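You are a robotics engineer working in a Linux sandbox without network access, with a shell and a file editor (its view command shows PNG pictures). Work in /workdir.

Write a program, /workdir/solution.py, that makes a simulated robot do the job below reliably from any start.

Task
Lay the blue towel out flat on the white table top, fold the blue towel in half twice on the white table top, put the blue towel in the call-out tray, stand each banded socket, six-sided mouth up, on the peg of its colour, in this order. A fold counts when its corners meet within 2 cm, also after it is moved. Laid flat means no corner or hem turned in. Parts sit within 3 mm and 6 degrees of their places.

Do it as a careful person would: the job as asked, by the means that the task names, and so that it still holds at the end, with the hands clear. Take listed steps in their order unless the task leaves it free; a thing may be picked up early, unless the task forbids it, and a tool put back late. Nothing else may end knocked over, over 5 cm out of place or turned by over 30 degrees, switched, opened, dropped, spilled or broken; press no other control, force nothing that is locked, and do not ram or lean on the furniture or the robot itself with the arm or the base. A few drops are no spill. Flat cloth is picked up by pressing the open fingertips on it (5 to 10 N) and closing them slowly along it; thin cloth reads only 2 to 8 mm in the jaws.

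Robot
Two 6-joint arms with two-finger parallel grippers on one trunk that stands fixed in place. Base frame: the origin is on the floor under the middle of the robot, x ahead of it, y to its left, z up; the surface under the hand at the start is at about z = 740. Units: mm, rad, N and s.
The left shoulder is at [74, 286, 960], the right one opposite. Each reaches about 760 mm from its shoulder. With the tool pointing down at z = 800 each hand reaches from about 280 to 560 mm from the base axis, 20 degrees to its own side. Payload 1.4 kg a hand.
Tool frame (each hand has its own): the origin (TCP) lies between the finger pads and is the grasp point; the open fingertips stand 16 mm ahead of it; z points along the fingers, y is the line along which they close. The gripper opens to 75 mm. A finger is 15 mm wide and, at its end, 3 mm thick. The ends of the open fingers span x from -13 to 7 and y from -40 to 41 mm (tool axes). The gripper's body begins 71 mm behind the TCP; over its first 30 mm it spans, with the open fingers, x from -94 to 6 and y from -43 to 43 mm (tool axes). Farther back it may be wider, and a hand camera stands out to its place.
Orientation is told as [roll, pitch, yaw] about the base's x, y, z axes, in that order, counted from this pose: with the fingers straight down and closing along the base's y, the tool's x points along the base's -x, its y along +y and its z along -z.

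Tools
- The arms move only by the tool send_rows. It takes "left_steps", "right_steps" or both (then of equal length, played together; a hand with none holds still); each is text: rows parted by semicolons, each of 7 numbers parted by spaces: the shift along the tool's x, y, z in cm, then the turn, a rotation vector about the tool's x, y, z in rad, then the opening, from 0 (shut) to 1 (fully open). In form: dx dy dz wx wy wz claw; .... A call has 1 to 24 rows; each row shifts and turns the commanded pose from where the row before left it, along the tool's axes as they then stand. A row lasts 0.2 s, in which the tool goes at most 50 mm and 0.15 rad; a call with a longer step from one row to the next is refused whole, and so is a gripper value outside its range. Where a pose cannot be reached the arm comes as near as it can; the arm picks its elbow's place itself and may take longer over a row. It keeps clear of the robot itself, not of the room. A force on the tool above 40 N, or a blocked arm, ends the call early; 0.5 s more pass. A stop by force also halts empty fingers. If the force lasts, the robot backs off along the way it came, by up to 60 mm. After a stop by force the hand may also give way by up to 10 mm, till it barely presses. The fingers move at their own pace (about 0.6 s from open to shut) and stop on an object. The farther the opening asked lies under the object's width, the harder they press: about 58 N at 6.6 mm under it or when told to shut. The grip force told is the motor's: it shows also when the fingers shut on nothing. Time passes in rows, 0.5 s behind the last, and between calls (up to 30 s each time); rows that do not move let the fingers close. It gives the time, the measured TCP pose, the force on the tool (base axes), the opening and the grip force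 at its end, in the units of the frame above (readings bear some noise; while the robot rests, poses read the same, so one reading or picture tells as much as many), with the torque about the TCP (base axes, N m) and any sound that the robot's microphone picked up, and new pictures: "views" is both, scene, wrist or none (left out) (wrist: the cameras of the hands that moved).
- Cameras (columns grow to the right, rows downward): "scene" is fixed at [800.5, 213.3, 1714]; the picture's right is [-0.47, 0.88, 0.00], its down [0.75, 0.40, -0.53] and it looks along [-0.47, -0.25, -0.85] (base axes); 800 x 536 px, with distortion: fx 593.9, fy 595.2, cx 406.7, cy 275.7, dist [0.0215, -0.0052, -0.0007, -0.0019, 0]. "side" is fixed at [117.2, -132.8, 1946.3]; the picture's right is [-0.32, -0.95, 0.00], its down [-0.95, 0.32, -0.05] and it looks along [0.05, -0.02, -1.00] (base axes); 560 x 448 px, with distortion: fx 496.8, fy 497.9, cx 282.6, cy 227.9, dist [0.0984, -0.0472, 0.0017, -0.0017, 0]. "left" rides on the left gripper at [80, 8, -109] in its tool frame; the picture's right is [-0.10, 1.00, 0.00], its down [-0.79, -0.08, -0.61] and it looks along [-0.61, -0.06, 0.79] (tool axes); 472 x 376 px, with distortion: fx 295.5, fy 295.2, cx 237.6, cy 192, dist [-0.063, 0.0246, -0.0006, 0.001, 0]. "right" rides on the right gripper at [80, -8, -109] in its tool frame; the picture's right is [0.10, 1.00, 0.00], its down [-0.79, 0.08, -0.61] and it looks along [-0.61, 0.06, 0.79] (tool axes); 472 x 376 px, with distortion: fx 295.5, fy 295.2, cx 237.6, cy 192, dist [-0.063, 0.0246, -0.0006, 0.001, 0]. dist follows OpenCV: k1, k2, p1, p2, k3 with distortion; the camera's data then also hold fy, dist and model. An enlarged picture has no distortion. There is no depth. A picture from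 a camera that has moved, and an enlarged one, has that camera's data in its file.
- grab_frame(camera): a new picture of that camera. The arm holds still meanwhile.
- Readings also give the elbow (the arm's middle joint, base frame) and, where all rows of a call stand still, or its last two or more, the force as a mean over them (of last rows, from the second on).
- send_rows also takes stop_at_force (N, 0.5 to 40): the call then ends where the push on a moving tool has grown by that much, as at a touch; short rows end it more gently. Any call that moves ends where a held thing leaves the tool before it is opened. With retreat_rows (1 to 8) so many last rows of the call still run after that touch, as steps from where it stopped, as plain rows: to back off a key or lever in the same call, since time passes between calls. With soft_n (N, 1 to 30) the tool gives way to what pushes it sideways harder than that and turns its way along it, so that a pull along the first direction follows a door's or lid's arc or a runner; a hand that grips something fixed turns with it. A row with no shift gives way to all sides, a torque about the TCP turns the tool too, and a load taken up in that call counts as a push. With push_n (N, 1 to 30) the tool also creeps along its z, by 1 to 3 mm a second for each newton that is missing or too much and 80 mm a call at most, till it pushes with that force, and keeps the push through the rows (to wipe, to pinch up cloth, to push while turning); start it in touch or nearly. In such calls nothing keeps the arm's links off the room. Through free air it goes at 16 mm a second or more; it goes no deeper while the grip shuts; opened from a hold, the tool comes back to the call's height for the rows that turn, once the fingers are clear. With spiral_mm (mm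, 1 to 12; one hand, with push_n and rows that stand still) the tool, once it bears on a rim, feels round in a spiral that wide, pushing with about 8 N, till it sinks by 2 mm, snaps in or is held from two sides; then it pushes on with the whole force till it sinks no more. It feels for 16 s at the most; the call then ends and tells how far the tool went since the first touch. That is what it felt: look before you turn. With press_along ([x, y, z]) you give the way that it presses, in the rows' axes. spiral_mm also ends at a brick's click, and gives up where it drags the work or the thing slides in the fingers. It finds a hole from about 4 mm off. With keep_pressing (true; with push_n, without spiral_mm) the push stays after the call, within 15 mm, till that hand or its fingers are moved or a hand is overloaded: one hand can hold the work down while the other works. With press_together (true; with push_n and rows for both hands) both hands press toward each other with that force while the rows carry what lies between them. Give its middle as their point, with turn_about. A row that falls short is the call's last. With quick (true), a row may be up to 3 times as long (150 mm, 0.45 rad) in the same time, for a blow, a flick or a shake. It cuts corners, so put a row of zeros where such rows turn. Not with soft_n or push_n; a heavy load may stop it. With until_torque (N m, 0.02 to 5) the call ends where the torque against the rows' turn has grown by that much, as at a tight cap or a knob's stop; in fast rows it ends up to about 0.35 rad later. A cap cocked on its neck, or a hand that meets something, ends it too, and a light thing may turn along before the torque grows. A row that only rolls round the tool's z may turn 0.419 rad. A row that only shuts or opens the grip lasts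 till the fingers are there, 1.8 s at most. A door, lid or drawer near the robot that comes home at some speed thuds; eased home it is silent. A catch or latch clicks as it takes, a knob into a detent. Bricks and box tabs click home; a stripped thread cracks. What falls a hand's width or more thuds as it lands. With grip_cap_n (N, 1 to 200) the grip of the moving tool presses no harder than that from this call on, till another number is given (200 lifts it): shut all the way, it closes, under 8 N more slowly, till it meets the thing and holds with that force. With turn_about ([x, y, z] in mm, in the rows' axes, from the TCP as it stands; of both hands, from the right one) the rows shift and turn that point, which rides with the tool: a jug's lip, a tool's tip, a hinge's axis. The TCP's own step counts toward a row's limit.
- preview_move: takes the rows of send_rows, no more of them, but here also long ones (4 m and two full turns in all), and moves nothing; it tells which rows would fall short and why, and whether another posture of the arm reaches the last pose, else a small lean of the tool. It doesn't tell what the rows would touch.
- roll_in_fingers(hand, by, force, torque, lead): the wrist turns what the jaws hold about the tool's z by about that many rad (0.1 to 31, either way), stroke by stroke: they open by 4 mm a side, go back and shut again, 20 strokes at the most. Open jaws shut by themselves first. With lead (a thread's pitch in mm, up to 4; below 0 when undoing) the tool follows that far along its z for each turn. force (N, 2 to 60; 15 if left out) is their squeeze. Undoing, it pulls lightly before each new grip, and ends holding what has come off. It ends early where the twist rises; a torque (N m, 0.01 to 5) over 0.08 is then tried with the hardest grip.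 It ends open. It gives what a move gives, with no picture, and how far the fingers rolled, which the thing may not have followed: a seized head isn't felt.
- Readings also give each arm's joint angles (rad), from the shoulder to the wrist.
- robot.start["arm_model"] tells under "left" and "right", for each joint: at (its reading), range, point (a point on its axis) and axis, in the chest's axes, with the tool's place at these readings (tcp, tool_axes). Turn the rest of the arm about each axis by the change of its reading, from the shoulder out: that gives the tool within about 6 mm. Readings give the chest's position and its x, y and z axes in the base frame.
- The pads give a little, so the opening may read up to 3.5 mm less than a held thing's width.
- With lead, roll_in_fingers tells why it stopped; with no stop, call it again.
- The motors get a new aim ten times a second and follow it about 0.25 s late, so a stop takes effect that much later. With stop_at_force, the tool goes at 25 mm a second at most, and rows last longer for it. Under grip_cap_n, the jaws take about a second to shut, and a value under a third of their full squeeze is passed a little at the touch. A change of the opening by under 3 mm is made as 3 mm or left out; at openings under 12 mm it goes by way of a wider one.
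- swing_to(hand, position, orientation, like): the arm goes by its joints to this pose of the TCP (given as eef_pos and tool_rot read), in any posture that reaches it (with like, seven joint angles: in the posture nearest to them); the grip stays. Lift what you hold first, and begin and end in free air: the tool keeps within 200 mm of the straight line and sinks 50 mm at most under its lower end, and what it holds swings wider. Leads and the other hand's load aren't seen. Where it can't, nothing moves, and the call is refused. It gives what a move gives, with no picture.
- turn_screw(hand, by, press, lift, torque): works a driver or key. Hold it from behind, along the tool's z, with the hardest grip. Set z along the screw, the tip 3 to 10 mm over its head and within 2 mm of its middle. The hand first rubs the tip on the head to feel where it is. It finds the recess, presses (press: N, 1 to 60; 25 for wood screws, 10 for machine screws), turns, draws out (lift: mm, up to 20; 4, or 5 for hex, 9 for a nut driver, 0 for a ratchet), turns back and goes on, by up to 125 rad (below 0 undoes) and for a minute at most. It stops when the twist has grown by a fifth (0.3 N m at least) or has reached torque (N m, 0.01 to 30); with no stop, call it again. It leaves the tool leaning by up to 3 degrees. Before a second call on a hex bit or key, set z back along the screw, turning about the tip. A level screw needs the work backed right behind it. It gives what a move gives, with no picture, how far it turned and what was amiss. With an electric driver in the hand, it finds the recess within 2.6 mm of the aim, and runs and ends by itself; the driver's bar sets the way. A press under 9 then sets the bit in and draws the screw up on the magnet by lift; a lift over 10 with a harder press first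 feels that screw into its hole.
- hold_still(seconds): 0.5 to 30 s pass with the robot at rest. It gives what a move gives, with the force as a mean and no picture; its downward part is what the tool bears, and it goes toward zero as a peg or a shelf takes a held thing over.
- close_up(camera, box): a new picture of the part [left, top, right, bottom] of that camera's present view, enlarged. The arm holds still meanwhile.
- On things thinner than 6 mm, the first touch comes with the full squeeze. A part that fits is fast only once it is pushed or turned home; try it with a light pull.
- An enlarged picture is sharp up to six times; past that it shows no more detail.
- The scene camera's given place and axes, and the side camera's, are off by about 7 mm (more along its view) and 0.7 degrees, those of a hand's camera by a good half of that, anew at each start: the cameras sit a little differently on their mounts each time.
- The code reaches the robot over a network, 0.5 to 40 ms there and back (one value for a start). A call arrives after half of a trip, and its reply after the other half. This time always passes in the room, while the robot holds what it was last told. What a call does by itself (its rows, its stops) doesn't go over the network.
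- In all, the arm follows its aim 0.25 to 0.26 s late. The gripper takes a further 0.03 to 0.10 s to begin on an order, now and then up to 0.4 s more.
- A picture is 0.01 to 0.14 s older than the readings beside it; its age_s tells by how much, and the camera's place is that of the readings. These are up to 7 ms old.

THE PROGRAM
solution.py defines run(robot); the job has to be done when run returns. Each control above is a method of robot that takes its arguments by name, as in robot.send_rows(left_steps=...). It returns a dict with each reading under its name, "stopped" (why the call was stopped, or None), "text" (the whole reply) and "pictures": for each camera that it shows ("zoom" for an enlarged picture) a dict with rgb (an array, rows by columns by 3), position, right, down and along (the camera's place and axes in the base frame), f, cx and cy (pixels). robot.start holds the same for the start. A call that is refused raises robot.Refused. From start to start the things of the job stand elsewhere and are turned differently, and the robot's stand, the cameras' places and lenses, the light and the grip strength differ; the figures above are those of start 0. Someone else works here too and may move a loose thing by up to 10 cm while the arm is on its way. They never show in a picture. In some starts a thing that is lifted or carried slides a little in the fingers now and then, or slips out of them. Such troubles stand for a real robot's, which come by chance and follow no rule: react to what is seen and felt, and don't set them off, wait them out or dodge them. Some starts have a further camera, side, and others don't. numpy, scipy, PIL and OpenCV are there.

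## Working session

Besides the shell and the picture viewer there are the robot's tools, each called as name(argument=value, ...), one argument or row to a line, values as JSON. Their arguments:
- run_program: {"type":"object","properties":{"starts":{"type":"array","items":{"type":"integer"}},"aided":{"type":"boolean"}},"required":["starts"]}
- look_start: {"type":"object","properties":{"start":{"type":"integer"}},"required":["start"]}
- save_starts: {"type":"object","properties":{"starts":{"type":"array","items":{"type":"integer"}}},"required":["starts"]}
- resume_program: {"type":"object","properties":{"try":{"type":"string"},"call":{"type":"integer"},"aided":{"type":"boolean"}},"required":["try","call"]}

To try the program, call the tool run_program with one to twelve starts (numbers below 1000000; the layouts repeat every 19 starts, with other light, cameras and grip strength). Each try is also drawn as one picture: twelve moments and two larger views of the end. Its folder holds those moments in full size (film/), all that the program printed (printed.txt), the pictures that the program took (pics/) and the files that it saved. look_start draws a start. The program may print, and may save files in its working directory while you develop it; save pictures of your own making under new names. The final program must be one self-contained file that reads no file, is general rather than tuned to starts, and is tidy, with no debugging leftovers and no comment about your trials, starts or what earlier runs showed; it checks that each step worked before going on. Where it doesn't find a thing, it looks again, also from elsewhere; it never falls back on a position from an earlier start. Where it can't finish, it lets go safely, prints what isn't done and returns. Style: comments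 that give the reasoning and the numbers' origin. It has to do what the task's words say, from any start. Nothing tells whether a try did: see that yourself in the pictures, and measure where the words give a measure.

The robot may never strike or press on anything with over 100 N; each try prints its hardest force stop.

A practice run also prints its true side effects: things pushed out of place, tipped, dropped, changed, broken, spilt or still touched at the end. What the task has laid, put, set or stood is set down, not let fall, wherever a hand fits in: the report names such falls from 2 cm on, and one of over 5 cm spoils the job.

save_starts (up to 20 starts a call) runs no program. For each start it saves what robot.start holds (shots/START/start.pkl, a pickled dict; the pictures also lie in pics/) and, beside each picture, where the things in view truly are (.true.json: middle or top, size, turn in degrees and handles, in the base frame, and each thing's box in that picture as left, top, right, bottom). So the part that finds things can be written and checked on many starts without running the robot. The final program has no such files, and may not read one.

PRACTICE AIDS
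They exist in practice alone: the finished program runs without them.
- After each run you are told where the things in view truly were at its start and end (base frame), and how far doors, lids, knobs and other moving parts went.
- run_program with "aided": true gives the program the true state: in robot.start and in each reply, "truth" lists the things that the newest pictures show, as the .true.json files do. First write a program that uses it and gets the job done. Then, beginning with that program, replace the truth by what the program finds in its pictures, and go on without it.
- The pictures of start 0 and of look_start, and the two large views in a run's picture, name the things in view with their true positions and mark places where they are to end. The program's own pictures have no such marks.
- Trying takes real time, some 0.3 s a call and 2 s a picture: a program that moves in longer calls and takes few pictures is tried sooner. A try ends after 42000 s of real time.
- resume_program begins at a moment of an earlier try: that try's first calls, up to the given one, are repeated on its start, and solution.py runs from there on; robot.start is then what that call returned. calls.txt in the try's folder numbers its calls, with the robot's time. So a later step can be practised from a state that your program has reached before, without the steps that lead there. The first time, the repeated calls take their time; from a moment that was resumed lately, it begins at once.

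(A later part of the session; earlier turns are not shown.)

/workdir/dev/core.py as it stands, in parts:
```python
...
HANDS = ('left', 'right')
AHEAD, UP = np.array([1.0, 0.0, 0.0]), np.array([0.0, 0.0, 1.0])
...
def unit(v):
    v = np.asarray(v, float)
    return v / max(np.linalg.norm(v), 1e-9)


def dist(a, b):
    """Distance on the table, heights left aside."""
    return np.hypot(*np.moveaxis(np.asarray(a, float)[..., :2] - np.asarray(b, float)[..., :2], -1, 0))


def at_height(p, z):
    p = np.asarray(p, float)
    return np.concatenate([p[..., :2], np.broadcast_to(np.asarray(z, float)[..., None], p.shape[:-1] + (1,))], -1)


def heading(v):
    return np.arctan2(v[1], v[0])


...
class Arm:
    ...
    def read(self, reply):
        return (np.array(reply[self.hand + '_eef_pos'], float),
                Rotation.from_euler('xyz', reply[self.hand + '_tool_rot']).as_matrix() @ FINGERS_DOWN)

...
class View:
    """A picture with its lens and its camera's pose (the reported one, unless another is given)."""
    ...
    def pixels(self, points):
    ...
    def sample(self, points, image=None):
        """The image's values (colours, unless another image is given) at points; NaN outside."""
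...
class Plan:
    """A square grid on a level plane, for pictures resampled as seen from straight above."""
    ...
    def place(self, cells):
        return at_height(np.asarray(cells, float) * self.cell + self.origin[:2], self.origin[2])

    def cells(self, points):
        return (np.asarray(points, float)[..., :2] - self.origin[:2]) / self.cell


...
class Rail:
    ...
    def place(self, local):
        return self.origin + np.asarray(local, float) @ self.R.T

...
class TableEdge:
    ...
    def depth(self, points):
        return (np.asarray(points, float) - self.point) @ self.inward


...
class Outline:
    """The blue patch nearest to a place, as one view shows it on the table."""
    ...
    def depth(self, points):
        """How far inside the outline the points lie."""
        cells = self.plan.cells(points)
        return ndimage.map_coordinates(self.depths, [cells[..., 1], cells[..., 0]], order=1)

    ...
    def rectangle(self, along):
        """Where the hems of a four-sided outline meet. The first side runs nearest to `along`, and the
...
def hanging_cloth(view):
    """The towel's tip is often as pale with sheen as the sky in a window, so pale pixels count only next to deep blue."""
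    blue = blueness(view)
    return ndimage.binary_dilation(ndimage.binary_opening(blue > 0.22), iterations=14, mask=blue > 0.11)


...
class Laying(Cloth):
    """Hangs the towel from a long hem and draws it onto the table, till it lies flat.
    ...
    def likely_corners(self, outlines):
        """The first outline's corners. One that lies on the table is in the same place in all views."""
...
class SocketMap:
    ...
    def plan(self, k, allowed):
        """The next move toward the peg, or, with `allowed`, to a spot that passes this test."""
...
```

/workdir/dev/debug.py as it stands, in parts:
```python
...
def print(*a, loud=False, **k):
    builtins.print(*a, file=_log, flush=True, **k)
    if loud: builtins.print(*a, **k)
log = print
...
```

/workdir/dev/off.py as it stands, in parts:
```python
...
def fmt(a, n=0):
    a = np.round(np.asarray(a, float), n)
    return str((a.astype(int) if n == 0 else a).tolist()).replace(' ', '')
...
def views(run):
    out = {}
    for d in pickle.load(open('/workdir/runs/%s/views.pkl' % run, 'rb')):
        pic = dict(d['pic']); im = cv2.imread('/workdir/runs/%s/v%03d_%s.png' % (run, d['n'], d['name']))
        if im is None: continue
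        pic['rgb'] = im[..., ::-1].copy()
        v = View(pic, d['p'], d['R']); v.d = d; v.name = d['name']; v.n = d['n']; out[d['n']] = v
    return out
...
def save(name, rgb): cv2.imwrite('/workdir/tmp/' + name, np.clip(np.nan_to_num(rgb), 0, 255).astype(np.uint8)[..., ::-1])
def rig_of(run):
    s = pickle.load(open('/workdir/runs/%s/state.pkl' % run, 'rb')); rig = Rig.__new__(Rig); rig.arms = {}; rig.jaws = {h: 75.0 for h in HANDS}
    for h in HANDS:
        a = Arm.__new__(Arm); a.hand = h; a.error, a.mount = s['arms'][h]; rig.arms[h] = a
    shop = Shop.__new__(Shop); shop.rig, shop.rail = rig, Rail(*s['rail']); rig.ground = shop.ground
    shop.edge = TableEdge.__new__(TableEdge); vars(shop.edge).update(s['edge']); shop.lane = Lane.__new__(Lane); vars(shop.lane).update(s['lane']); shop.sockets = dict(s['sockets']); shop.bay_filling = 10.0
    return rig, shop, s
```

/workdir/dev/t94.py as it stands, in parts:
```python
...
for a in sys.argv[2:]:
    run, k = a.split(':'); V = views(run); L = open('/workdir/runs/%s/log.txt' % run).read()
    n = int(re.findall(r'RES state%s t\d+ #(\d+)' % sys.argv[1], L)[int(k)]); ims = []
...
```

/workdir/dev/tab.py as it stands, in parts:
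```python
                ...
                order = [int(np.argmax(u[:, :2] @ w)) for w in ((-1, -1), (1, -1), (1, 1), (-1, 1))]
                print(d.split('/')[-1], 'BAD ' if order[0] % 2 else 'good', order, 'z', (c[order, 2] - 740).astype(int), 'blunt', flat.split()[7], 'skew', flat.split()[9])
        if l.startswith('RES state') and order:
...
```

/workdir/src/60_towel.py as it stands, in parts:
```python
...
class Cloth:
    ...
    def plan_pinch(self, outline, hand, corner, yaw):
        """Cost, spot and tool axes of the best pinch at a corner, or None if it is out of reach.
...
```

View /workdir/tmp/a.png

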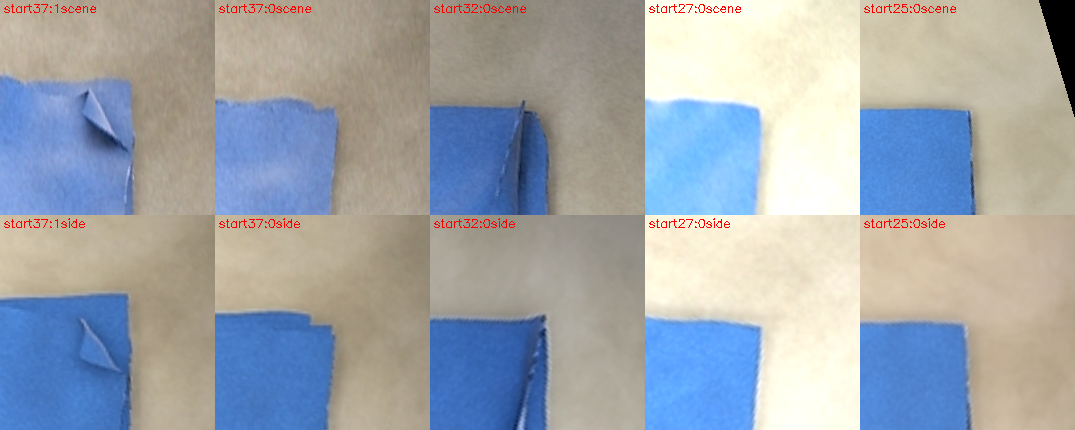

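```bash
cd /workdir/dev && cat > t95.py <<'EOF'
from off import *
import re, os
def inner(o, near, deep):
    points = o.plan.points()
    light = np.log(10 + np.nan_to_num(o.view.sample(points))[..., 2])
    g = ndimage.gaussian_gradient_magnitude(light, 1.5)
    zone = (o.depths > deep) & (dist(points, near) < 100)
    return np.sort(g[zone])[-30], np.median(g[zone])
rows = []
for d in sorted(glob.glob('/workdir/runs/1[012]?_start*') + glob.glob('/workdir/runs/9?_start*')):
    run = os.path.basename(d)
    if not (os.path.exists(d + '/views.pkl') and os.path.exists(d + '/log.txt')): continue
    L = open(d + '/log.txt').read(); found = re.findall(r'RES state([23]) t\d+ #(\d+)', L)
    if not found: continue
    try: rig, shop, s = rig_of(run)
    except Exception: continue
    D = pickle.load(open(d + '/views.pkl', 'rb'))
    for st, n in found:
        n = int(n); res = []
        for dd in [x for x in D if x['n'] <= n][-2:]:
            if dd['name'] in HANDS or dd['corners'] is None: continue
            im = cv2.imread('%s/v%03d_%s.png' % (d, dd['n'], dd['name']))
            if im is None: continue
            v = View(dict(dd['pic'], rgb=im[..., ::-1].copy()), dd['p'], dd['R']); c = dd['corners']
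            spread = np.linalg.norm(c[:, None] - c, axis=-1).max()
            if spread > 110: continue
            o = Outline(v, c.mean(0), 300, shop.rail.covers)
            if not o.found or not 0.8 < o.area / 217 / 151 < 1.25: continue
            a, m = inner(o, c.mean(0), 17); res.append('%s %3.0f/%.0f' % (dd['name'][:2], a * 1000, m * 1000)); mx = a
            deep = o.depth(c).max()
        if res: rows.append((spread, run, st, res, deep))
for r in sorted(rows): print('%.0f' % r[0], r[1].replace('_start', ':'), 's' + r[2], 'in%.0f' % r[4], ' '.join(r[3]), end=' | ')
EOF
python3 t95.py | fold -w 4000 | cut -c1-4000 | head -c 7000
```

```text
5 124:25 s3 in1 sc   9/3 si   8/3 | 5 113:5 s3 in2 sc  13/5 si  11/5 | 6 124:36 s3 in3 sc   9/3 si  11/4 | 6 113:5 s2 in3 sc  11/4 si  11/4 | 7 124:25 s2 in0 sc   9/3 si   7/3 | 8 124:36 s2 in2 sc   7/2 si  11/4 | 8 102:7 s2 in5 sc   9/3 si   9/3 | 9 124:33 s3 in6 sc  11/4 si  11/4 | 10 124:33 s2 in5 sc   9/3 si   8/3 | 10 113:7 s3 in7 sc  17/4 si  10/4 | 11 113:9 s3 in0 sc   9/3 si   9/4 | 12 113:4 s3 in2 sc   9/4 si   8/3 | 12 124:29 s3 in8 sc  12/4 si  11/4 | 13 124:20 s3 in7 sc   8/3 si  10/4 | 13 113:7 s2 in7 sc  13/4 si  14/4 | 13 113:9 s2 in7 sc   9/3 si  10/4 | 14 113:3 s3 in9 sc  15/5 si  15/4 | 14 124:29 s2 in7 sc  12/4 si  11/4 | 14 124:27 s3 in2 sc   9/3 si   8/3 | 15 113:4 s2 in3 sc   8/3 si   8/3 | 15 124:30 s3 in3 sc   9/3 si   9/3 | 15 124:30 s2 in4 sc   7/3 si   8/3 | 15 124:19 s3 in8 sc   9/3 si   9/3 | 16 113:11 s2 in6 sc  10/4 si  14/4 | 16 113:17 s3 in5 sc  13/5 si  12/5 | 17 124:20 s2 in10 sc   8/3 si  11/4 | 17 124:19 s2 in10 sc   7/3 si   8/3 | 17 107:16 s2 in6 sc   9/3 si  10/3 | 18 124:32 s3 in8 sc  61/4 si  46/4 | 18 124:27 s2 in2 sc   8/3 si  10/3 | 18 113:17 s2 in5 sc  11/4 si  11/4 | 18 105:16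 s2 in6 sc   9/3 si   9/3 | 20 124:32 s2 in7 sc  73/6 si  99/4 | 21 113:3 s2 in10 sc  13/4 si  17/4 | 22 107:16 s3 in6 sc  16/4 si  26/4 | 23 106:11 s2 in4 sc   9/3 si  11/4 | 23 101:7 s2 in4 sc  10/4 si   9/3 | 24 100:7 s2 in4 sc  38/4 si  10/3 | 24 124:37 s2 in0 sc  10/4 si   9/3 | 24 113:16 s3 in14 sc  11/4 si  12/4 | 25 113:2 s2 in6 sc   8/3 si   8/3 | 25 105:16 s3 in8 sc  15/4 si  15/4 | 26 108:11 s3 in9 sc  82/4 si  79/6 | 26 104:7 s2 in13 sc  10/3 si  10/3 | 27 104:7 s3 in9 sc  27/4 si  45/4 | 27 103:7 s2 in14 sc  11/4 si  14/4 | 28 113:16 s2 in11 sc  10/3 si  10/3 | 31 113:16 s3 in12 sc  12/4 si  16/4 | 32 113:16 s2 in10 sc  13/4 si  10/3 | 32 103:7 s3 in7 sc  35/5 si  40/5 | 33 106:11 s3 in0 sc  12/4 si  14/5 | 33 113:2 s3 in5 sc  10/3 si  17/3 | 34 113:11 s3 in1 sc  20/4 si  26/5 | 34 113:12 s2 in6 sc 103/4 si  10/3 | 42 113:12 s3 in13 sc 229/6 si  67/4 | 44 108:11 s2 in6 sc  80/6 si  53/7 | 61 124:37 s2 in33 sc 139/5 si  51/5 | 71 124:37 s3 in39 sc 123/6 si  51/6 | 
```

```bash
cd /workdir/dev && n=$(grep -n "^lowest" ../runs/124_start34/log.txt | tail -1 | cut -d: -f1); sed -n "$((n-3)),\$p" ../runs/124_start34/log.txt | cut -c1-190 | head -60; grep -h -A5 "^lowest" ../runs/124_start*/log.txt | grep " r5 l " | grep -o " o[0-9.]* " | sort | uniq -c | tr '\n' ' '
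```

```text
  #204 t400 r7 l [392,4,1082] F[-3,0,-1] o75.0 g0 
  #207 t403 r6 l [228,-104,1079] F[-2,2,-1] o75.0 g0 
  #210 t407 r5 l [375,-159,1070] F[1,0,0] o75.0 g0 
lowest [428,-229,1082]
     towel [[419,-152,1435],[476,-139,1250],[425,-234,1083],[408,-103,1206]] 0.09 top 1512.0 apart ['181', '361']
  #213 t411 r7 l [442,-250,1105] F[-4,6,0] o75.0 g0 
  #214 t413 r5 l [442,-250,1105] F[1,-2,1] o15.6 g51 
  #215 t417 r16 l [347,-29,1076] F[-5,4,-2] o15.5 g51 | r [348,-403,1080] F[0,2,2] o2.2 g53 
  #216 t420 r12 r [347,-409,1079] F[-3,5,0] o2.2 g53 
span 368.60762253755587
     towel [[289,-404,1059],[410,-229,973],[346,2,1087],[345,-182,903]] 0.2 top 1188.0 apart ['230', '412']
  #218 t426 r24 l [376,-19,858] F[4,-4,0] o15.5 g51 | r [379,-414,856] F[4,0,0] o2.1 g53 
  #219 t428 r7 l [244,-20,765] F[0,1,2] o15.5 g50 | r [237,-420,763] F[2,-1,-1] o2.1 g53 
survey at 221 2
     towel [[179,-424,756],[401,-278,746],[245,-11,750],[477,-187,746]] 0.47 top 848.0 apart ['266', '418']
hem ends 
  #222 t430 r9 l [211,-25,1029] F[-1,2,0] o15.3 g51 | r [209,-393,1032] F[0,2,-2] o2.1 g53 
  #223 t435 r18 l [346,-26,845] F[0,0,1] o15.5 g51 | r [515,-345,764] F[-8,0,1] o2.1 g53 
  #224 t436 r2 r [515,-345,764] F[1,0,-1] o47.7 g0 
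  #225 t437 r3 r [515,-346,812] F[-2,1,-2] o47.7 g0 
  #226 t442 r20 r [52,-561,950] F[1,-4,1] o74.8 g0 
survey at 228 2
     towel [[471,-374,741],[420,-159,742],[338,-25,827],[319,-164,747]] 0.29 top 931.0 apart ['162', '384']
hem ends 
  #229 t444 r6 l [266,-8,758] F[1,-2,0] o15.3 g51 
  #230 t445 r2 l [265,-7,757] F[2,-3,-1] o48.4 g0 
  #231 t446 r3 l [265,-7,806] F[0,0,-3] o48.4 g0 
LAY outward None
  #232 t452 r24 l [185,489,936] F[2,2,1] o75.0 g0 
  #233 t453 r6 l [53,558,951] F[0,-4,-3] o75.0 g0 
Not done: the towel is not folded in the tray, and the sockets are not on their pegs (the towel was not found).
RES end t453 cpu 80 wall 1652
     12  o0.0        1  o0.4        1  o1.0        1  o1.2        1  o1.5        1  o1.6        1  o1.7       10  o1.8        4  o1.9        1  o10.8        1  o15.6        5  o2.0        4  o2.1        1  o2.2        4  o2.4        1  o2.7        1  o31.5        1  o31.8        1  o32.5        1  o6.1        1  o6.5  
```

```bash
cd /workdir/dev && for f in ../runs/124_start*/log.txt; do awk -v f=$(echo $f | sed 's/.*start//;s/\/log.txt//') '/^lowest/{getline t; getline a; getline b; getline c; split(b,B," "); o=B[7]; sub("o","",o); split(c,C," "); if (o+0>5 || o+0<0.7) print f, B[1], $2, "true", t, "o" o, "next", C[7]}' $f; done | sed 's/towel//; s/top.*\] o/ o/' | cut -c1-150; ls ../runs/124_start34/v2[0-3]*; ls ../runs/124_start34/film | tail -3
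```

```text
20 #110 [363,-208,1095] true       [[370,-210,1096],[415,-235,1182],[365,-243,1506],[371,-252,1302]] 0.08  o6.1 next o5.8
25 #181 [402,-204,1067] true       [[409,-225,1064],[407,-131,1135],[401,-222,1409],[370,-205,1266]] 0.09  o32.5 next o32.5
27 #243 [446,-171,1050] true       [[430,-207,1353],[410,-175,1178],[441,-189,1045],[422,-123,1141]] 0.09  o31.5 next o31.5
32 #85 [412,-247,1068] true       [[379,-198,1159],[419,-256,1064],[387,-139,1246],[374,-179,1524]] 0.12  o0.0 next o74.8
32 #100 [412,-249,1068] true       [[377,-198,1159],[418,-255,1063],[388,-137,1246],[374,-179,1524]] 0.12  o0.4 next o75.0
32 #115 [415,-246,1065] true       [[374,-197,1159],[417,-250,1059],[389,-135,1247],[374,-179,1525]] 0.13  o0.0 next o75.0
32 #130 [415,-246,1065] true       [[374,-198,1159],[418,-247,1058],[388,-135,1247],[374,-179,1525]] 0.13  o0.0 next o75.0
32 #167 [418,-225,1094] true       [[391,-212,1494],[434,-205,1320],[420,-230,1090],[393,-111,1152]] 0.09  o31.8 next o31.8
34 #214 [428,-229,1082] true       [[419,-152,1435],[476,-139,1250],[425,-234,1083],[408,-103,1206]] 0.09  o15.6 next o15.5
35 #409 [431,-270,1044] true       [[422,-252,1239],[374,-250,1482],[340,-170,1166],[431,-281,1047]] 0.15  o0.0 next o75.0
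35 #424 [428,-277,1044] true       [[420,-254,1239],[373,-250,1482],[344,-168,1166],[426,-284,1047]] 0.15  o0.0 next o74.8
35 #439 [428,-277,1044] true       [[420,-254,1239],[373,-250,1482],[344,-168,1166],[425,-284,1047]] 0.15  o0.0 next o75.0
35 #454 [429,-269,1045] true       [[420,-254,1239],[373,-250,1482],[344,-169,1166],[426,-285,1047]] 0.14  o0.0 next o74.5
35 #491 [413,-261,1072] true       [[282,-227,1171],[406,-269,1075],[336,-252,1403],[383,-253,1525]] 0.1  o0.0 next o75.0
37 #132 [429,-199,1109] true       [[414,-151,1335],[347,-157,1490],[374,-156,1215],[434,-219,1116]] 0.11  o0.0 next o75.1
37 #147 [431,-209,1113] true       [[417,-158,1333],[347,-156,1490],[376,-161,1215],[434,-222,1116]] 0.11  o0.0 next o74.8
37 #162 [430,-211,1113] true       [[420,-168,1331],[347,-156,1490],[379,-162,1214],[433,-222,1116]] 0.11  o0.0 next o75.1
37 #177 [430,-213,1113] true       [[420,-171,1331],[347,-156,1490],[380,-161,1213],[433,-222,1116]] 0.1  o0.0 next o74.5
37 #385 [437,-184,1053] true       [[410,-198,1161],[450,-197,1054],[439,-199,1117],[351,-212,1266]] 0.14  o6.5 next o0.0
37 #1116 [388,-124,1035] true       [[375,-219,1372],[374,-197,1423],[431,-212,1051],[406,-241,1085]] 0.08  o10.8 next o10.8
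../runs/124_start34/v203_left.png
../runs/124_start34/v206_left.png
../runs/124_start34/v209_left.png
../runs/124_start34/v212_left.png
../runs/124_start34/v217_scene.png
../runs/124_start34/v220_scene.png
../runs/124_start34/v221_side.png
../runs/124_start34/v227_scene.png
../runs/124_start34/v228_side.png
../runs/124_start34/v234_scene.png
../runs/124_start34/v235_side.png
../runs/124_start34/v236_scene.png
../runs/124_start34/v237_side.png
../runs/124_start34/v238_scene.png
09_334s.png
10_404s.png
11_454s.png
```

```bash
cd /workdir/dev && cat > t96.py <<'EOF'
from off import *
V = views('124_start34'); out = []
for n in (217, 227, 228, 238, 235):
    v = V[n]; tip = v.d['poses']['left'][0]; u = v.pixels(tip); h = np.abs(v.pixels(tip + 130 * v.R[:, 0]) - u).max(); s = 140 / h
    im = cv2.warpAffine(v.rgb, np.array([[s, 0, 140 - s * u[0]], [0, s, 140 - s * u[1]]]), (280, 280), flags=cv2.INTER_CUBIC); out.append(im); print(n, v.name, fmt(v.d['corners']))
out = [cv2.resize(V[212].rgb, (351, 280))] + out[:3]
save('a.png', np.hstack(out))
EOF
python3 t96.py && echo ok
```

```text
217 scene [[289,-404,1059],[410,-229,973],[346,2,1087],[345,-182,903]]
227 scene [[471,-374,741],[420,-159,742],[338,-25,827],[319,-164,747]]
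228 side [[471,-374,741],[420,-159,742],[338,-25,827],[319,-164,747]]
238 scene [[-19,713,625],[9,589,762],[21,535,941],[23,674,713]]
235 side [[-5,740,630],[-68,572,770],[25,548,930],[5,645,713]]
ok
```

View /workdir/tmp/a.png

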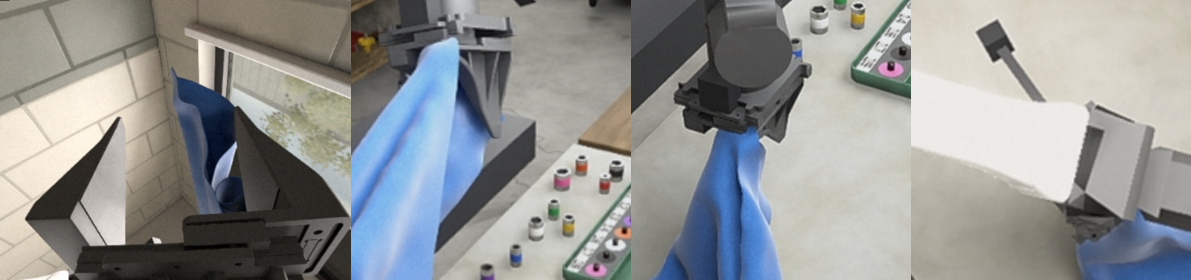

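```bash
cd /workdir/dev && cat > t97.py <<'EOF'
from off import *
import re, os
rows = []; ims = []
for d in sorted(glob.glob('/workdir/runs/124_start*')):
    run = os.path.basename(d); L = open(d + '/log.txt').read().split('\n'); D = {x['n']: x for x in pickle.load(open(d + '/views.pkl', 'rb'))}
    for i, l in enumerate(L):
        if not l.startswith('lowest'): continue
        low = np.array(eval(l.split()[1]), float); c = np.array(eval(L[i + 1].split()[1]), float); b = L[i + 3].split(); n = int(b[0][1:]); o = float(b[6][1:])
        tip = c[np.linalg.norm(c - low, axis=1).argmin()]; ws = []
        for m in sorted(k for k in D if k < n)[-4:]:
            dd = D[m]; v = View(dict(dd['pic'], rgb=cv2.imread('%s/v%03d_%s.png' % (d, m, dd['name']))[..., ::-1].copy()), dd['p'], dd['R'])
            way = unit(at_height(low - v.p, 0)); across = np.cross(UP, way)
            pts = low + 25 * UP + np.arange(-60, 61)[:, None] * across
            ws.append((np.nan_to_num(v.sample(pts, np.float32(hanging_cloth(v)))) > .5).sum())
        z = D[m]['poses']['left'][1]; e = (tip - low) @ z
        nxt = next(x for x in L[i:] if x.startswith('LAY') or x.startswith('lowest') and x is not l)
        rows.append((o, run[9:], n, ws, fmt([-e[0], e[1], e[2]]), 'X' if 'None' in nxt or 'False' in nxt else 'r' if nxt.startswith('low') else 'ok'))
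for r in sorted(rows): print('%.1f %s#%d %s %s %s' % (*r[:3], fmt(r[3]), *r[4:]), end=' | ')
EOF
python3 t97.py
```

```text
0.0 32#85 [66,51,66,73] [-5,1,11] r | 0.0 32#115 [57,42,57,61] [-6,0,4] r | 0.0 32#130 [57,44,58,64] [-7,2,2] X | 0.0 35#409 [55,52,53,60] [2,-6,10] r | 0.0 35#424 [56,52,52,59] [3,-5,5] r | 0.0 35#439 [55,53,54,58] [3,-6,5] r | 0.0 35#454 [58,59,58,63] [1,-11,12] X | 0.0 35#491 [79,54,80,72] [3,-10,4] r | 0.0 37#132 [66,47,66,63] [3,-6,21] r | 0.0 37#147 [63,49,64,64] [1,-5,13] r | 0.0 37#162 [64,45,65,62] [1,-3,11] r | 0.0 37#177 [61,44,63,61] [1,-2,10] X | 0.4 32#100 [64,51,65,70] [-6,2,8] r | 1.0 35#316 [45,57,39,44] [4,0,11] X | 1.2 30#79 [63,38,59,67] [-4,-12,-2] ok | 1.5 35#506 [74,55,78,72] [3,-13,4] ok | 1.6 37#819 [68,42,60,72] [0,-1,1] ok | 1.7 19#131 [27,45,24,35] [0,3,4] ok | 1.8 25#235 [59,77,63,53] [-1,-2,-5] ok | 1.8 30#472 [62,72,55,58] [-7,3,5] X | 1.8 32#264 [44,31,47,33] [-10,-2,16] ok | 1.8 34#157 [69,67,36,57] [-1,-9,-5] X | 1.8 35#110 [48,60,42,47] [-2,-9,-2] ok | 1.8 35#172 [83,61,77,89] [0,-9,2] ok | 1.8 35#823 [75,66,76,81] [3,-12,0] ok | 1.8 35#1054 [73,59,57,74] [2,-11,2] X | 1.8 35#1101 [29,58,29,72] [-1,-4,-1] X | 1.8 35#1148 [43,61,39,57] [1,-12,5] ok | 1.9 36#115 [26,56,30,33] [-7,-3,20] ok | 1.9 37#213 [34,36,29,34] [-8,-2,20] ok | 1.9 37#421 [63,25,65,59] [3,11,10] ok | 1.9 37#1164 [42,49,30,48] [1,-4,7] ok | 2.0 29#87 [42,70,35,63] [-12,-2,15] ok | 2.0 32#216 [31,64,25,29] [-14,0,9] X | 2.0 33#82 [41,39,44,42] [-31,-16,21] ok | 2.0 35#242 [57,68,50,57] [7,-26,17] X | 2.0 35#351 [60,21,65,61] [-6,-21,1] ok | 2.1 30#273 [36,48,24,63] [0,-7,-9] X | 2.1 30#370 [88,57,44,94] [-3,-14,-14] X | 2.1 30#519 [44,77,38,50] [7,8,-7] ok | 2.1 34#94 [69,54,62,68] [2,11,2] ok | 2.2 37#83 [83,85,82,85] [2,6,12] X | 2.4 27#286 [46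,11,56,44] [-5,-12,-3] ok | 2.4 30#171 [103,45,56,100] [-2,-12,-7] X | 2.4 30#321 [65,50,57,72] [-4,-21,-8] X | 2.4 30#421 [51,35,52,51] [-4,-22,-4] X | 2.7 30#223 [64,54,62,72] [-6,-21,-8] X | 6.1 20#110 [50,49,47,51] [0,5,5] ok | 6.5 37#385 [72,34,73,73] [-1,4,18] X | 10.8 37#1116 [61,56,70,40] [11,-11,98] X | 15.6 34#214 [38,37,28,47] [1,-5,2] X | 31.5 27#243 [36,61,25,61] [-6,-15,11] X | 31.8 32#167 [54,44,53,58] [-5,-1,5] X | 32.5 25#181 [46,55,39,49] [-6,-5,21] X | 
```

```bash
cd /workdir/dev && cat > t98.py <<'EOF'
import glob, os, re, numpy as np
for d in sorted(glob.glob('/workdir/runs/124_start*')):
    L = open(d + '/log.txt').read().split('\n'); cur = None
    for i, l in enumerate(L):
        if l.startswith('lowest'):
            low = eval(l.split()[1]); c = np.array(eval(L[i + 1].split()[1]), float); top = float(L[i + 1].split()[4]); hi = c[:, 2].argmax(); lo = c[:, 2].argmin()
            rel = 'D' if (hi - lo) % 2 == 0 else 'L' if {hi, lo} in ({0, 3}, {1, 2}) else 'S'
            cur = ['%s%s %s%d/%d' % (d[-2:], L[i + 2].split()[0], rel, top - c[hi, 2], top - c[lo, 2])]
        elif cur is not None:
            if l.startswith('span'): cur.append('sp' + l.split()[1][:3])
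            if l.startswith('survey'): cur.append('@' + l.split()[2])
            if l.startswith('hem ends'): cur.append('h[%s]' % ','.join(x[1:] for x in sorted(l.split()[3::3])[::-1][:2]))
            if 'left the tool' in l: cur.append('lost')
            if l.startswith('LAY'):
                if 'None' in l or 'False' in l: print(' '.join(cur))
                elif len(cur) > 1: print('      OK', ' '.join(c for c in cur if c[0] != '@'))
                cur = None
EOF
python3 t98.py | sort | cut -c1-140
```

```text
      OK 19#130 D17/390 sp357 h[] h[.83] lost sp343
      OK 20#109 D16/426 sp418 h[] h[.93,.61] sp368
      OK 25#234 D27/423 sp397 h[.83,.76] sp388
      OK 27#285 D32/445 sp461 h[.52,.49] h[.81,.76] sp385
      OK 29#86 D21/442 sp392 h[.88,.84] sp379
      OK 30#518 D39/428 sp451 h[.92,.75] sp368
      OK 30#78 D0/513 sp493 h[.49,.48] h[.74,.61] sp378
      OK 32#263 D12/488 sp447 h[.94,.84] sp382
      OK 33#81 D40/354 sp350 h[] h[.00,.51] sp362
      OK 34#93 D85/438 sp422 h[.68,.60] h[.72,.71] sp379
      OK 35#109 D60/431 sp393 h[] h[.90,.46] sp364
      OK 35#1147 D33/441 sp418 h[.63,.62] h[.89,.66] sp368
      OK 35#171 D28/487 sp501 h[.58,.31] h[.76] sp411
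      OK 35#350 D25/442 sp427 h[.88,.70] lost sp389
      OK 35#505 D0/452 sp443 h[] h[.96,.93] sp395
      OK 35#822 D25/471 sp465 h[.89,.64] sp385
      OK 36#114 D44/401 sp400 h[.97,.79] sp390
      OK 37#1163 D5/487 sp432 h[] h[.81,.79] sp394
      OK 37#212 D42/403 sp431 h[.99,.84] sp389
      OK 37#420 D46/425 sp478 h[.28,.19] h[.88,.82] sp376
      OK 37#818 D4/471 sp460 h[.37,.35] h[.87,.72] sp382
25#180 D0/345 sp311 @190 h[]
27#242 D72/380 sp291 @250 h[]
30#170 D50/431 sp436 @180 h[] @187 h[]
30#222 D58/432 sp437 @233 h[] @240 h[]
30#272 D29/463 sp452 @282 h[] @289 h[]
30#320 D29/453 sp444 @330 h[] @337 h[]
30#369 D6/471 sp426 @378 h[] @385 h[]
30#420 D27/426 sp428 @431 h[] @438 h[]
30#471 D58/444 sp413 @480 h[] @487 h[]
32#129 D5/472
32#166 D31/435 sp344 @176 h[] @184 h[]
32#215 D43/440 sp403 @225 h[] @232 h[]
34#156 D40/458 sp469 @166 h[.69,.68] @173 h[]
34#213 D77/429 sp368 @221 h[] @228 h[]
35#1053 D81/463 sp427 @1062 h[] @1069 h[]
35#1100 D56/460 sp434 @1109 h[] @1116 h[]
35#241 L14/371 sp355 @251 h[] @258 h[.89,.75] sp429 @277 h[.56,.37] @284 h[]
35#315 D54/449
35#453 D28/463
37#1115 L2/374 sp383 @1125 h[] @1132 h[]
37#176 D24/398
37#384 D140/352
37#82 L35/375 sp386 @93 h[] @100 h[]
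```

```bash
cd /workdir/dev && cat > t99.py <<'EOF'
from off import *
out = []; C = {}
for a in sys.argv[1:]:
    run, n = a.split(':'); run = '124_start' + run; V = C.setdefault(run, None) or views(run); C[run] = V; rig, shop, s = rig_of(run); lane = shop.lane; col = []
    for m in (int(n) - 1, int(n)):
        v = V[m]; plan = Plan(lane.place(150, 220, 2), 290, 2.2); im = np.nan_to_num(v.sample(plan.points())).astype(np.uint8).copy()
        c = v.d['corners']; held = v.d['poses']['left'][0]
        for p in c:
            far = np.linalg.norm(p - held); u = tuple(int(x) for x in plan.cells(p)); cv2.circle(im, u, 3, (255, 0, 0), -1); cv2.putText(im, '%.0f' % far, u, 0, .35, (255, 255, 0), 1)
        cv2.putText(im, a + v.name, (3, 12), 0, .4, (255, 0, 0), 1); col.append(im)
    out.append(np.vstack(col))
save('a.png', np.hstack(out))
EOF
python3 t99.py 30:180 30:187 30:282 30:289 && echo ok
```

```text
ok
```

View /workdir/tmp/a.png

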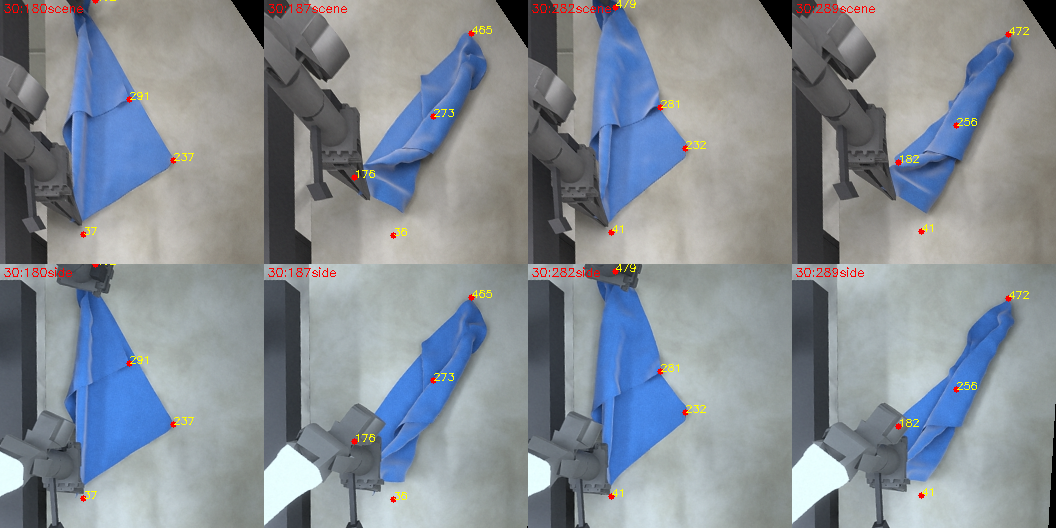

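```bash
cd /workdir/dev && cat > t98.py <<'EOF'
import glob, os, re, numpy as np, collections
S = collections.Counter()
for d in sorted(glob.glob('/workdir/runs/124_start*') + glob.glob('/workdir/runs/113_start*') + glob.glob('/workdir/runs/10[5-8]_start*')):
    if not os.path.exists(d + '/log.txt'): continue
    L = open(d + '/log.txt').read().split('\n'); cur = None; seq = []
    for i, l in enumerate(L):
        if l.startswith('lowest') and 'towel' in L[i + 1]:
            c = np.array(eval(L[i + 1].split()[1]), float); hi = c[:, 2].argmax(); lo = c[:, 2].argmin(); cur = ['%d%d' % (hi, lo), 0, 0]
        elif cur is not None:
            if l.startswith('span') and not cur[1]: cur[1] = 1
            if l.startswith('hem ends'): cur[2] += 1
            if l.startswith('LAY'):
                r = 'g' if not cur[1] else 'X' if 'None' in l or 'False' in l else 'ok%d' % cur[2]
                S[cur[0], r] += 1; seq.append(cur[0] + r); cur = None
    if len(seq) > 2: print(os.path.basename(d), ' '.join(seq))
print(sorted(S.items()))
EOF
python3 t98.py
```

```text
113_start14 20X 02X 31ok4 02ok3 31X 13ok1 20ok2 13ok1 31X 13ok2
113_start16 20ok2 13g 13X 20ok1
113_start17 31ok1 31X 13X 31g 02ok2
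113_start9 02ok1 02ok1 20X 02ok1
124_start30 20ok2 20X 20X 20X 20X 20X 20X 20X 02ok1
124_start32 31g 02X 02X 20ok1
124_start34 20ok2 20X 02X
124_start35 20ok2 31ok2 03X 31g 02ok1 13g 31ok2 13ok1 02X 20X 02ok2
124_start37 21X 13g 13ok1 31g 31ok2 20ok2 12X 20ok2
[(('02', 'X'), 6), (('02', 'ok1'), 11), (('02', 'ok2'), 3), (('02', 'ok3'), 1), (('03', 'X'), 1), (('12', 'X'), 1), (('13', 'X'), 2), (('13', 'g'), 3), (('13', 'ok1'), 4), (('13', 'ok2'), 1), (('20', 'X'), 12), (('20', 'g'), 1), (('20', 'ok1'), 3), (('20', 'ok2'), 12), (('21', 'X'), 1), (('31', 'X'), 3), (('31', 'g'), 4), (('31', 'ok1'), 2), (('31', 'ok2'), 3), (('31', 'ok4'), 1)]
```

```bash
cd /workdir/dev && cat > t100.py <<'EOF'
from off import *
import re
out = []
for run in ('124_start30', '124_start32', '124_start34', '124_start35'):
    V = views(run); rig, shop, s = rig_of(run); lane = shop.lane; L = open('/workdir/runs/%s/log.txt' % run).read().split('\n'); t = Laying(shop); cnt = 0
    for i, l in enumerate(L):
        if l.startswith('LAY outward None') and 'o4' in L[i - 1] and ' l [' in L[i - 1] and cnt < 2:
            known = np.array(eval(L[i - 3].split()[4]), float); n = next((int(x.split()[2]) for x in L[i:] if x.startswith('survey')), None)
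            if n is None: continue
            cnt += 1; O = sorted([Outline(V[m], lane.place(150, 200), 440, shop.rail.covers) for m in (n - 1, n)], key=lambda o: -unit(o.view.p - o.middle)[2]); o = O[0]
            rig.pose = lambda h, v=V[n]: v.d['poses'][h]
            plan = Plan(lane.place(150, 170, 2), 260, 2.0); im = np.nan_to_num(o.view.sample(plan.points())).astype(np.uint8).copy()
            for p in V[n].d['corners']: cv2.circle(im, tuple(int(x) for x in plan.cells(p)), 3, (255, 0, 0), -1)
            cv2.circle(im, tuple(int(x) for x in plan.cells(known)), 5, (0, 255, 0), 1); txt = []
            for c in t.likely_corners(O):
                g = t.plan_pinch(o, 'right', c.point, heading(c.point - o.middle) + np.pi / 2)
                txt.append('k%.0f t%.2f d%.0f c%s' % (dist(c.point, known), c.trust, dist(c.point, o.middle), g and '%.0f' % g[0])); cv2.circle(im, tuple(int(x) for x in plan.cells(c.point)), 3, (255, 255, 0), 1)
            print(run[-2:], n, ' | '.join(txt)); out.append(im)
save('a.png', np.hstack(out[:4]))
EOF
python3 t100.py && echo ok
```

```text
30 194 k112 t0.59 d169 c68 | k53 t0.24 d262 c89 | k83 t0.24 d181 c59 | k478 t0.74 d252 c47
30 247 k354 t0.10 d137 c32 | k148 t0.09 d144 c53 | k115 t0.08 d157 c64 | k49 t0.19 d257 c90 | k66 t0.16 d185 c57 | k196 t0.01 d50 c45 | k469 t0.57 d252 c45
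32 191 k153 t0.14 d90 c39 | k61 t0.75 d169 c64 | k91 t0.63 d199 c74 | k103 t0.32 d161 c60 | k370 t0.05 d219 c36 | k392 t0.69 d239 c47
32 239 k404 t0.08 d197 c30 | k284 t0.37 d109 c40 | k102 t0.68 d143 c44 | k33 t0.13 d238 c67 | k44 t0.11 d229 c61 | k98 t0.05 d128 c53 | k375 t0.07 d178 c26 | k415 t0.22 d214 c35 | k429 t0.32 d222 c42
34 180 k314 t0.74 d129 c40 | k161 t0.65 d158 c59 | k36 t0.07 d245 c72 | k52 t0.24 d214 c58 | k479 t0.10 d266 c40 | k489 t0.16 d272 c45
35 291 k155 t0.81 d151 c44 | k26 t0.78 d233 c70 | k74 t0.10 d207 c62 | k400 t0.06 d199 c34 | k439 t0.16 d233 c46 | k439 t0.05 d232 c44
35 1076 k413 t0.09 d186 c34 | k360 t0.02 d136 c31 | k121 t0.02 d141 c46 | k76 t0.04 d182 c57 | k42 t0.08 d243 c66 | k15 t0.25 d232 c59 | k59 t0.20 d192 c59 | k458 t0.15 d230 c39 | k464 t0.27 d234 c37
ok
```

View /workdir/tmp/a.png

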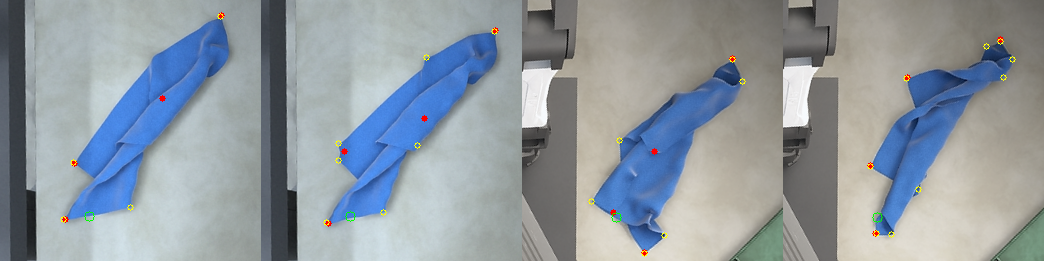

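```bash
cd /workdir/dev && cat > t101.py <<'EOF'
from off import *
run = '124_start37'; V = views(run); L = open('/workdir/runs/%s/log.txt' % run).read().split('\n'); out = []
rig, shop, s = rig_of(run); lane = shop.lane; A = np.array([lane.side, lane.out])
for i, l in enumerate(L):
    if l.startswith('survey at'): n = int(l.split()[2])
    if l.startswith('diagonals'): dg = l
    if l.startswith('flat?') and float(l.split()[5]) > 0.99:
        c = V[n].d['corners']; b = eval(l.split()[7]); k = int(np.argmax(b)); w = ((-1, -1), (1, -1), (1, 1), (-1, 1))[k]; j = int(np.argmax(((c - c.mean(0)) @ A.T) @ w))
        print(n, l[6:], dg, 'own', j, 'z', c[j, 2] - 740); col = []
        if max(b) > 15:
            for m in (n - 1, n):
                v = V[m]; plan = Plan(at_height(c[j], 742), 60, 0.6); im = np.nan_to_num(v.sample(plan.points())).astype(np.uint8).copy()
                cv2.circle(im, tuple(int(x) for x in plan.cells(at_height(c[j], 742))), 2, (255, 0, 0), -1); col.append(im)
            out.append(np.vstack(col))
save('a.png', np.hstack(out))
EOF
python3 t101.py | cut -c1-160 && echo ok
```

```text
298 short by [-5,2,-2,0] area 1.018 blunt [1,2,2,1] turn False diagonals 3.2 own 0 z 1.0
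542 short by [4,2,4,4] area 0.995 blunt [4,2,1,25] turn False diagonals 26.0 own 1 z 1.0
555 short by [4,2,4,4] area 0.996 blunt [3,2,1,25] turn False diagonals 25.7 own 1 z 1.0
631 short by [-4,-2,-2,1] area 1.014 blunt [1,4,2,20] turn False diagonals 23.9 own 1 z 1.0
644 short by [-5,-2,-6,-2] area 1.019 blunt [2,3,2,26] turn False diagonals 26.0 own 1 z 1.0
903 short by [-4,4,6,2] area 0.994 blunt [14,2,5,0] turn False diagonals -25.8 own 1 z 13.0
916 short by [-5,6,2,0] area 0.999 blunt [13,2,4,1] turn False diagonals -23.8 own 1 z 21.0
999 short by [-5,4,0,1] area 1.005 blunt [18,1,0,0] turn False diagonals -22.5 own 1 z 16.0
1012 short by [-4,4,-1,-1] area 1.006 blunt [12,1,0,1] turn False diagonals -20.2 own 1 z 22.0
ok
```

View /workdir/tmp/a.png

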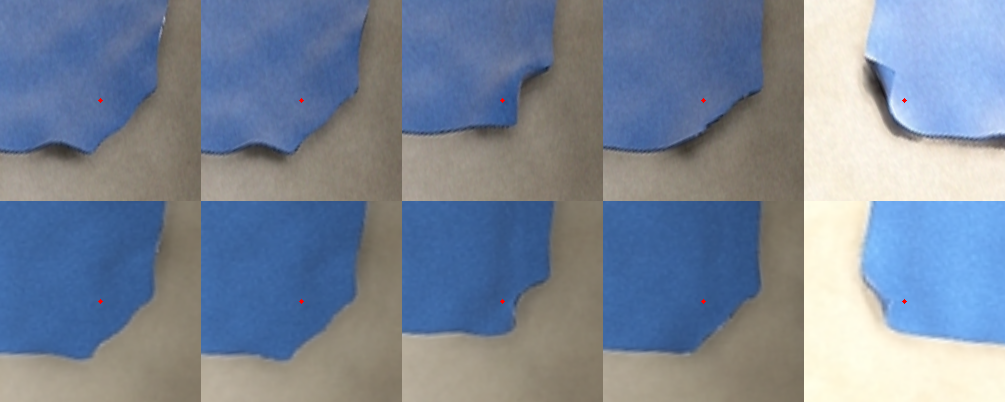

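```bash
cd /workdir/dev && cat t81.py | head -30; python3 - <<'EOF'
import glob, pickle, numpy as np
G = {'g': [], 'B': []}
for d in sorted(glob.glob('/workdir/runs/124_start*')):
    L = open(d + '/log.txt').read().split('\n'); lane = pickle.load(open(d + '/state.pkl', 'rb'))['lane']; A = np.array([lane['side'], lane['out']])
    for i, l in enumerate(L):
        if l.startswith('     towel'): c = np.array(eval(l.split()[1]), float)
        if l.startswith('diagonals') and d[-2:] != '35':
            u = (c - c.mean(0)) @ A.T; o = [int(np.argmax(u @ w)) for w in ((-1, -1), (1, -1), (1, 1), (-1, 1))]
            td = np.linalg.norm(c[o[0], :2] - c[o[2], :2]) - np.linalg.norm(c[o[1], :2] - c[o[3], :2])
            G['gB'[o[0] % 2]].append((float(l.split()[1]), '%s:%.0f' % (d[-2:], td)))
for k in G: print(k, ' '.join('%.1f(%s)' % x for x in sorted(G[k])))
EOF
```

```text
"""parity measure of nearly flat outlines"""
from off import *
import os
for b in sys.argv[1:]:
  for d in sorted(glob.glob('/workdir/runs/%s_start*' % b), key=lambda d: int(d.split('start')[1])):
    run = d.split('/')[-1]
    if not os.path.exists(d + '/state.pkl') or not os.path.exists(d + '/views.pkl'): continue
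    L = open(d + '/log.txt').read().split('\n'); V = None
    for i, l in enumerate(L):
        if l.startswith('flat?') and 'towel' in L[i - 1] and L[i - 2].startswith('survey at') and float(l.split()[5]) > 0.93:
            if V is None:
                V = views(run); s = pickle.load(open(d + '/state.pkl', 'rb')); rail = Rail(*s['rail']); lane = s['lane']
            n = int(L[i - 2].split()[2]); c = np.array(eval(L[i - 1].split()[1]), float); A = np.array([lane['side'], lane['out'], UP]); u = (c - c.mean(0)) @ A.T
            order = [int(np.argmax(u[:, :2] @ w)) for w in ((-1, -1), (1, -1), (1, 1), (-1, 1))]; out = []
            for k in (n - 1, n):
                if k in V and V[k].name not in HANDS:
                    o = Outline(V[k], c.mean(0), 440, rail.covers)
                    if not o.found: continue
                    box = o.rectangle(lane['side']); D = [unit(box[2] - box[0]), unit(box[3] - box[1])]
                    out.append('%s(%.2f) %+.0f/%+.0f' % (V[k].name[:2], -unit(V[k].p - o.middle)[2], np.ptp(o.rim @ D[0]) - np.ptp(o.rim @ D[1]), dist(box[0], box[2]) - dist(box[1], box[3])))
            print(run[:3], run[9:], 'BAD ' if order[0] % 2 else 'good', l.split()[5], 'z', fmt(c[order, 2] - 741), 'true %+.0f' % (dist(c[order[0]], c[order[2]]) - dist(c[order[1]], c[order[3]])), ' '.join(out))
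g 2.8(36:2) 3.2(33:-4) 5.7(25:4) 6.7(29:11) 7.8(27:8) 13.3(20:12) 13.4(20:12) 15.9(30:20) 17.5(29:21) 18.0(30:25) 19.4(19:38) 19.4(32:9) 19.8(19:38) 21.0(19:36) 21.5(19:36) 23.9(37:44) 25.7(37:52) 26.0(37:48) 26.0(37:52)
B -38.6(37:-52) -25.8(37:-44) -24.9(29:-20) -23.8(37:-34) -22.5(19:-26) -22.5(37:-44) -20.2(37:-30) -15.5(20:-15) -13.1(27:-14) -11.3(25:-15) -10.3(30:-23) -9.1(32:-14) -8.8(33:-16) 3.2(37:1)
```

```bash
cd /workdir/dev && python3 tab.py 100 101 102 103 104 105 106 107 108 113 2>/dev/null | grep -E "good|BAD|s1" | sed 's/ skew.*//; s/_start/:/' | awk '/s1/{print p, $0; next} {p=$1" "$2" "$NF}' | tr -s ' ' | cut -c1-100; cat > t102.py <<'EOF'
from off import *
import re, os
rows = []
for d in sorted(glob.glob('/workdir/runs/1[012]?_start*')):
    run = os.path.basename(d)
    if not (os.path.exists(d + '/views.pkl') and os.path.exists(d + '/log.txt')): continue
    L = open(d + '/log.txt').read(); found = re.findall(r'RES state1 t\d+ #(\d+) open \S+ d01 (\d+) d23 (\d+)', L)
    if not found: continue
    try: rig, shop, s = rig_of(run)
    except Exception: continue
    D = pickle.load(open(d + '/views.pkl', 'rb'))
    for n, a, b in found:
        res = []
        for dd in [x for x in D if x['n'] <= int(n)][-2:]:
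            im = cv2.imread('%s/v%03d_%s.png' % (d, dd['n'], dd['name']))
            if dd['name'] in HANDS or dd['corners'] is None or im is None: continue
            v = View(dict(dd['pic'], rgb=im[..., ::-1].copy()), dd['p'], dd['R']); o = Outline(v, dd['corners'].mean(0), 400, shop.rail.covers)
            if not o.found or not 0.8 < o.area / 434 / 145 < 1.25: continue
            points = o.plan.points(); g = ndimage.gaussian_gradient_magnitude(np.log(10 + np.nan_to_num(v.sample(points))[..., 2]), 1.5); box = o.rectangle(shop.lane.side)
            res.append(max(np.sort(g[(o.depths > 17) & (dist(points, k) < 90)])[-30] for k in box[2:]) * 1000)
        if res: rows.append((max(int(a), int(b)), fmt(res)))
print(' '.join('%d%s' % r for r in sorted(rows)))
EOF
python3 t102.py
```

```text
5[8,8] 5[9,10] 5[9,11] 6[7,8] 6[9,8] 7[10,12] 7[10,9] 7[12,11] 9[10,12] 9[12,14] 10[11,12] 11[13,13] 11[9,10] 11[9,8] 11[9,9] 13[11,10] 13[11,13] 14[8,10] 14[8,11] 14[8,9] 14[9,11] 15[8,11] 15[8,9] 16[7,8] 18[10,10] 20[12,15] 21[9,12] 30[10,8] 31[11,9] 33[14,17] 46[15,16] 48[10,8] 60[31,10]
```

```bash
cd /workdir/dev && sed -i "s/, 'skew', flat.split()\[9\])/)/" tab.py && python3 tab.py 100 101 102 103 104 105 106 107 108 113 2>&1 | grep -E "good|BAD|s1|Error" | sed 's/_start/:/' | awk '/s1/{print p, $0; next} {p=$0}' | tr -s ' ' | sed 's/\[[0-3], [0-3], [0-3], [0-3]\]//' | cut -c1-110
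```

```text
(no output)
```

```bash
cd /workdir/dev && ls ../runs | grep -E "^(11[0-9]|10[0-9])_" | tr '\n' ' '; grep -c "^fold1" ../runs/113_start*/log.txt | tr '\n' ' '; python3 tab.py 113 2>&1 | head -5
```

```text
100_start7 101_start7 102_start7 103_start7 104_start7 105_start16 106_start11 107_start16 108_start11 109_start5 110_start16 111_start16 112_start16 113_start0 113_start11 113_start12 113_start14 113_start16 113_start17 113_start2 113_start3 113_start4 113_start5 113_start7 113_start9 114_start11 115_start11 116_start11 117_start11 118_start11 119_start11 ../runs/113_start0/log.txt:0 ../runs/113_start11/log.txt:1 ../runs/113_start12/log.txt:1 ../runs/113_start14/log.txt:0 ../runs/113_start16/log.txt:2 ../runs/113_start17/log.txt:1 ../runs/113_start2/log.txt:1 ../runs/113_start3/log.txt:1 ../runs/113_start4/log.txt:2 ../runs/113_start5/log.txt:1 ../runs/113_start7/log.txt:1 ../runs/113_start9/log.txt:2 113_start2 BAD  [3, 0, 1, 2] z [17  1  8  6] blunt [7,2,3,3]
     s1 FL-NL [1 5 6] FR-NR [-7  7 11]
     s2 d25 rel NR: FR [-5  5  3] FL [ 3  8 10] NL [-12  11  18]
     s3 d33 z [24  5 11 15]
113_start3 BAD  [3, 0, 1, 2] z [1 1 9 1] blunt [6,2,4,3]
```

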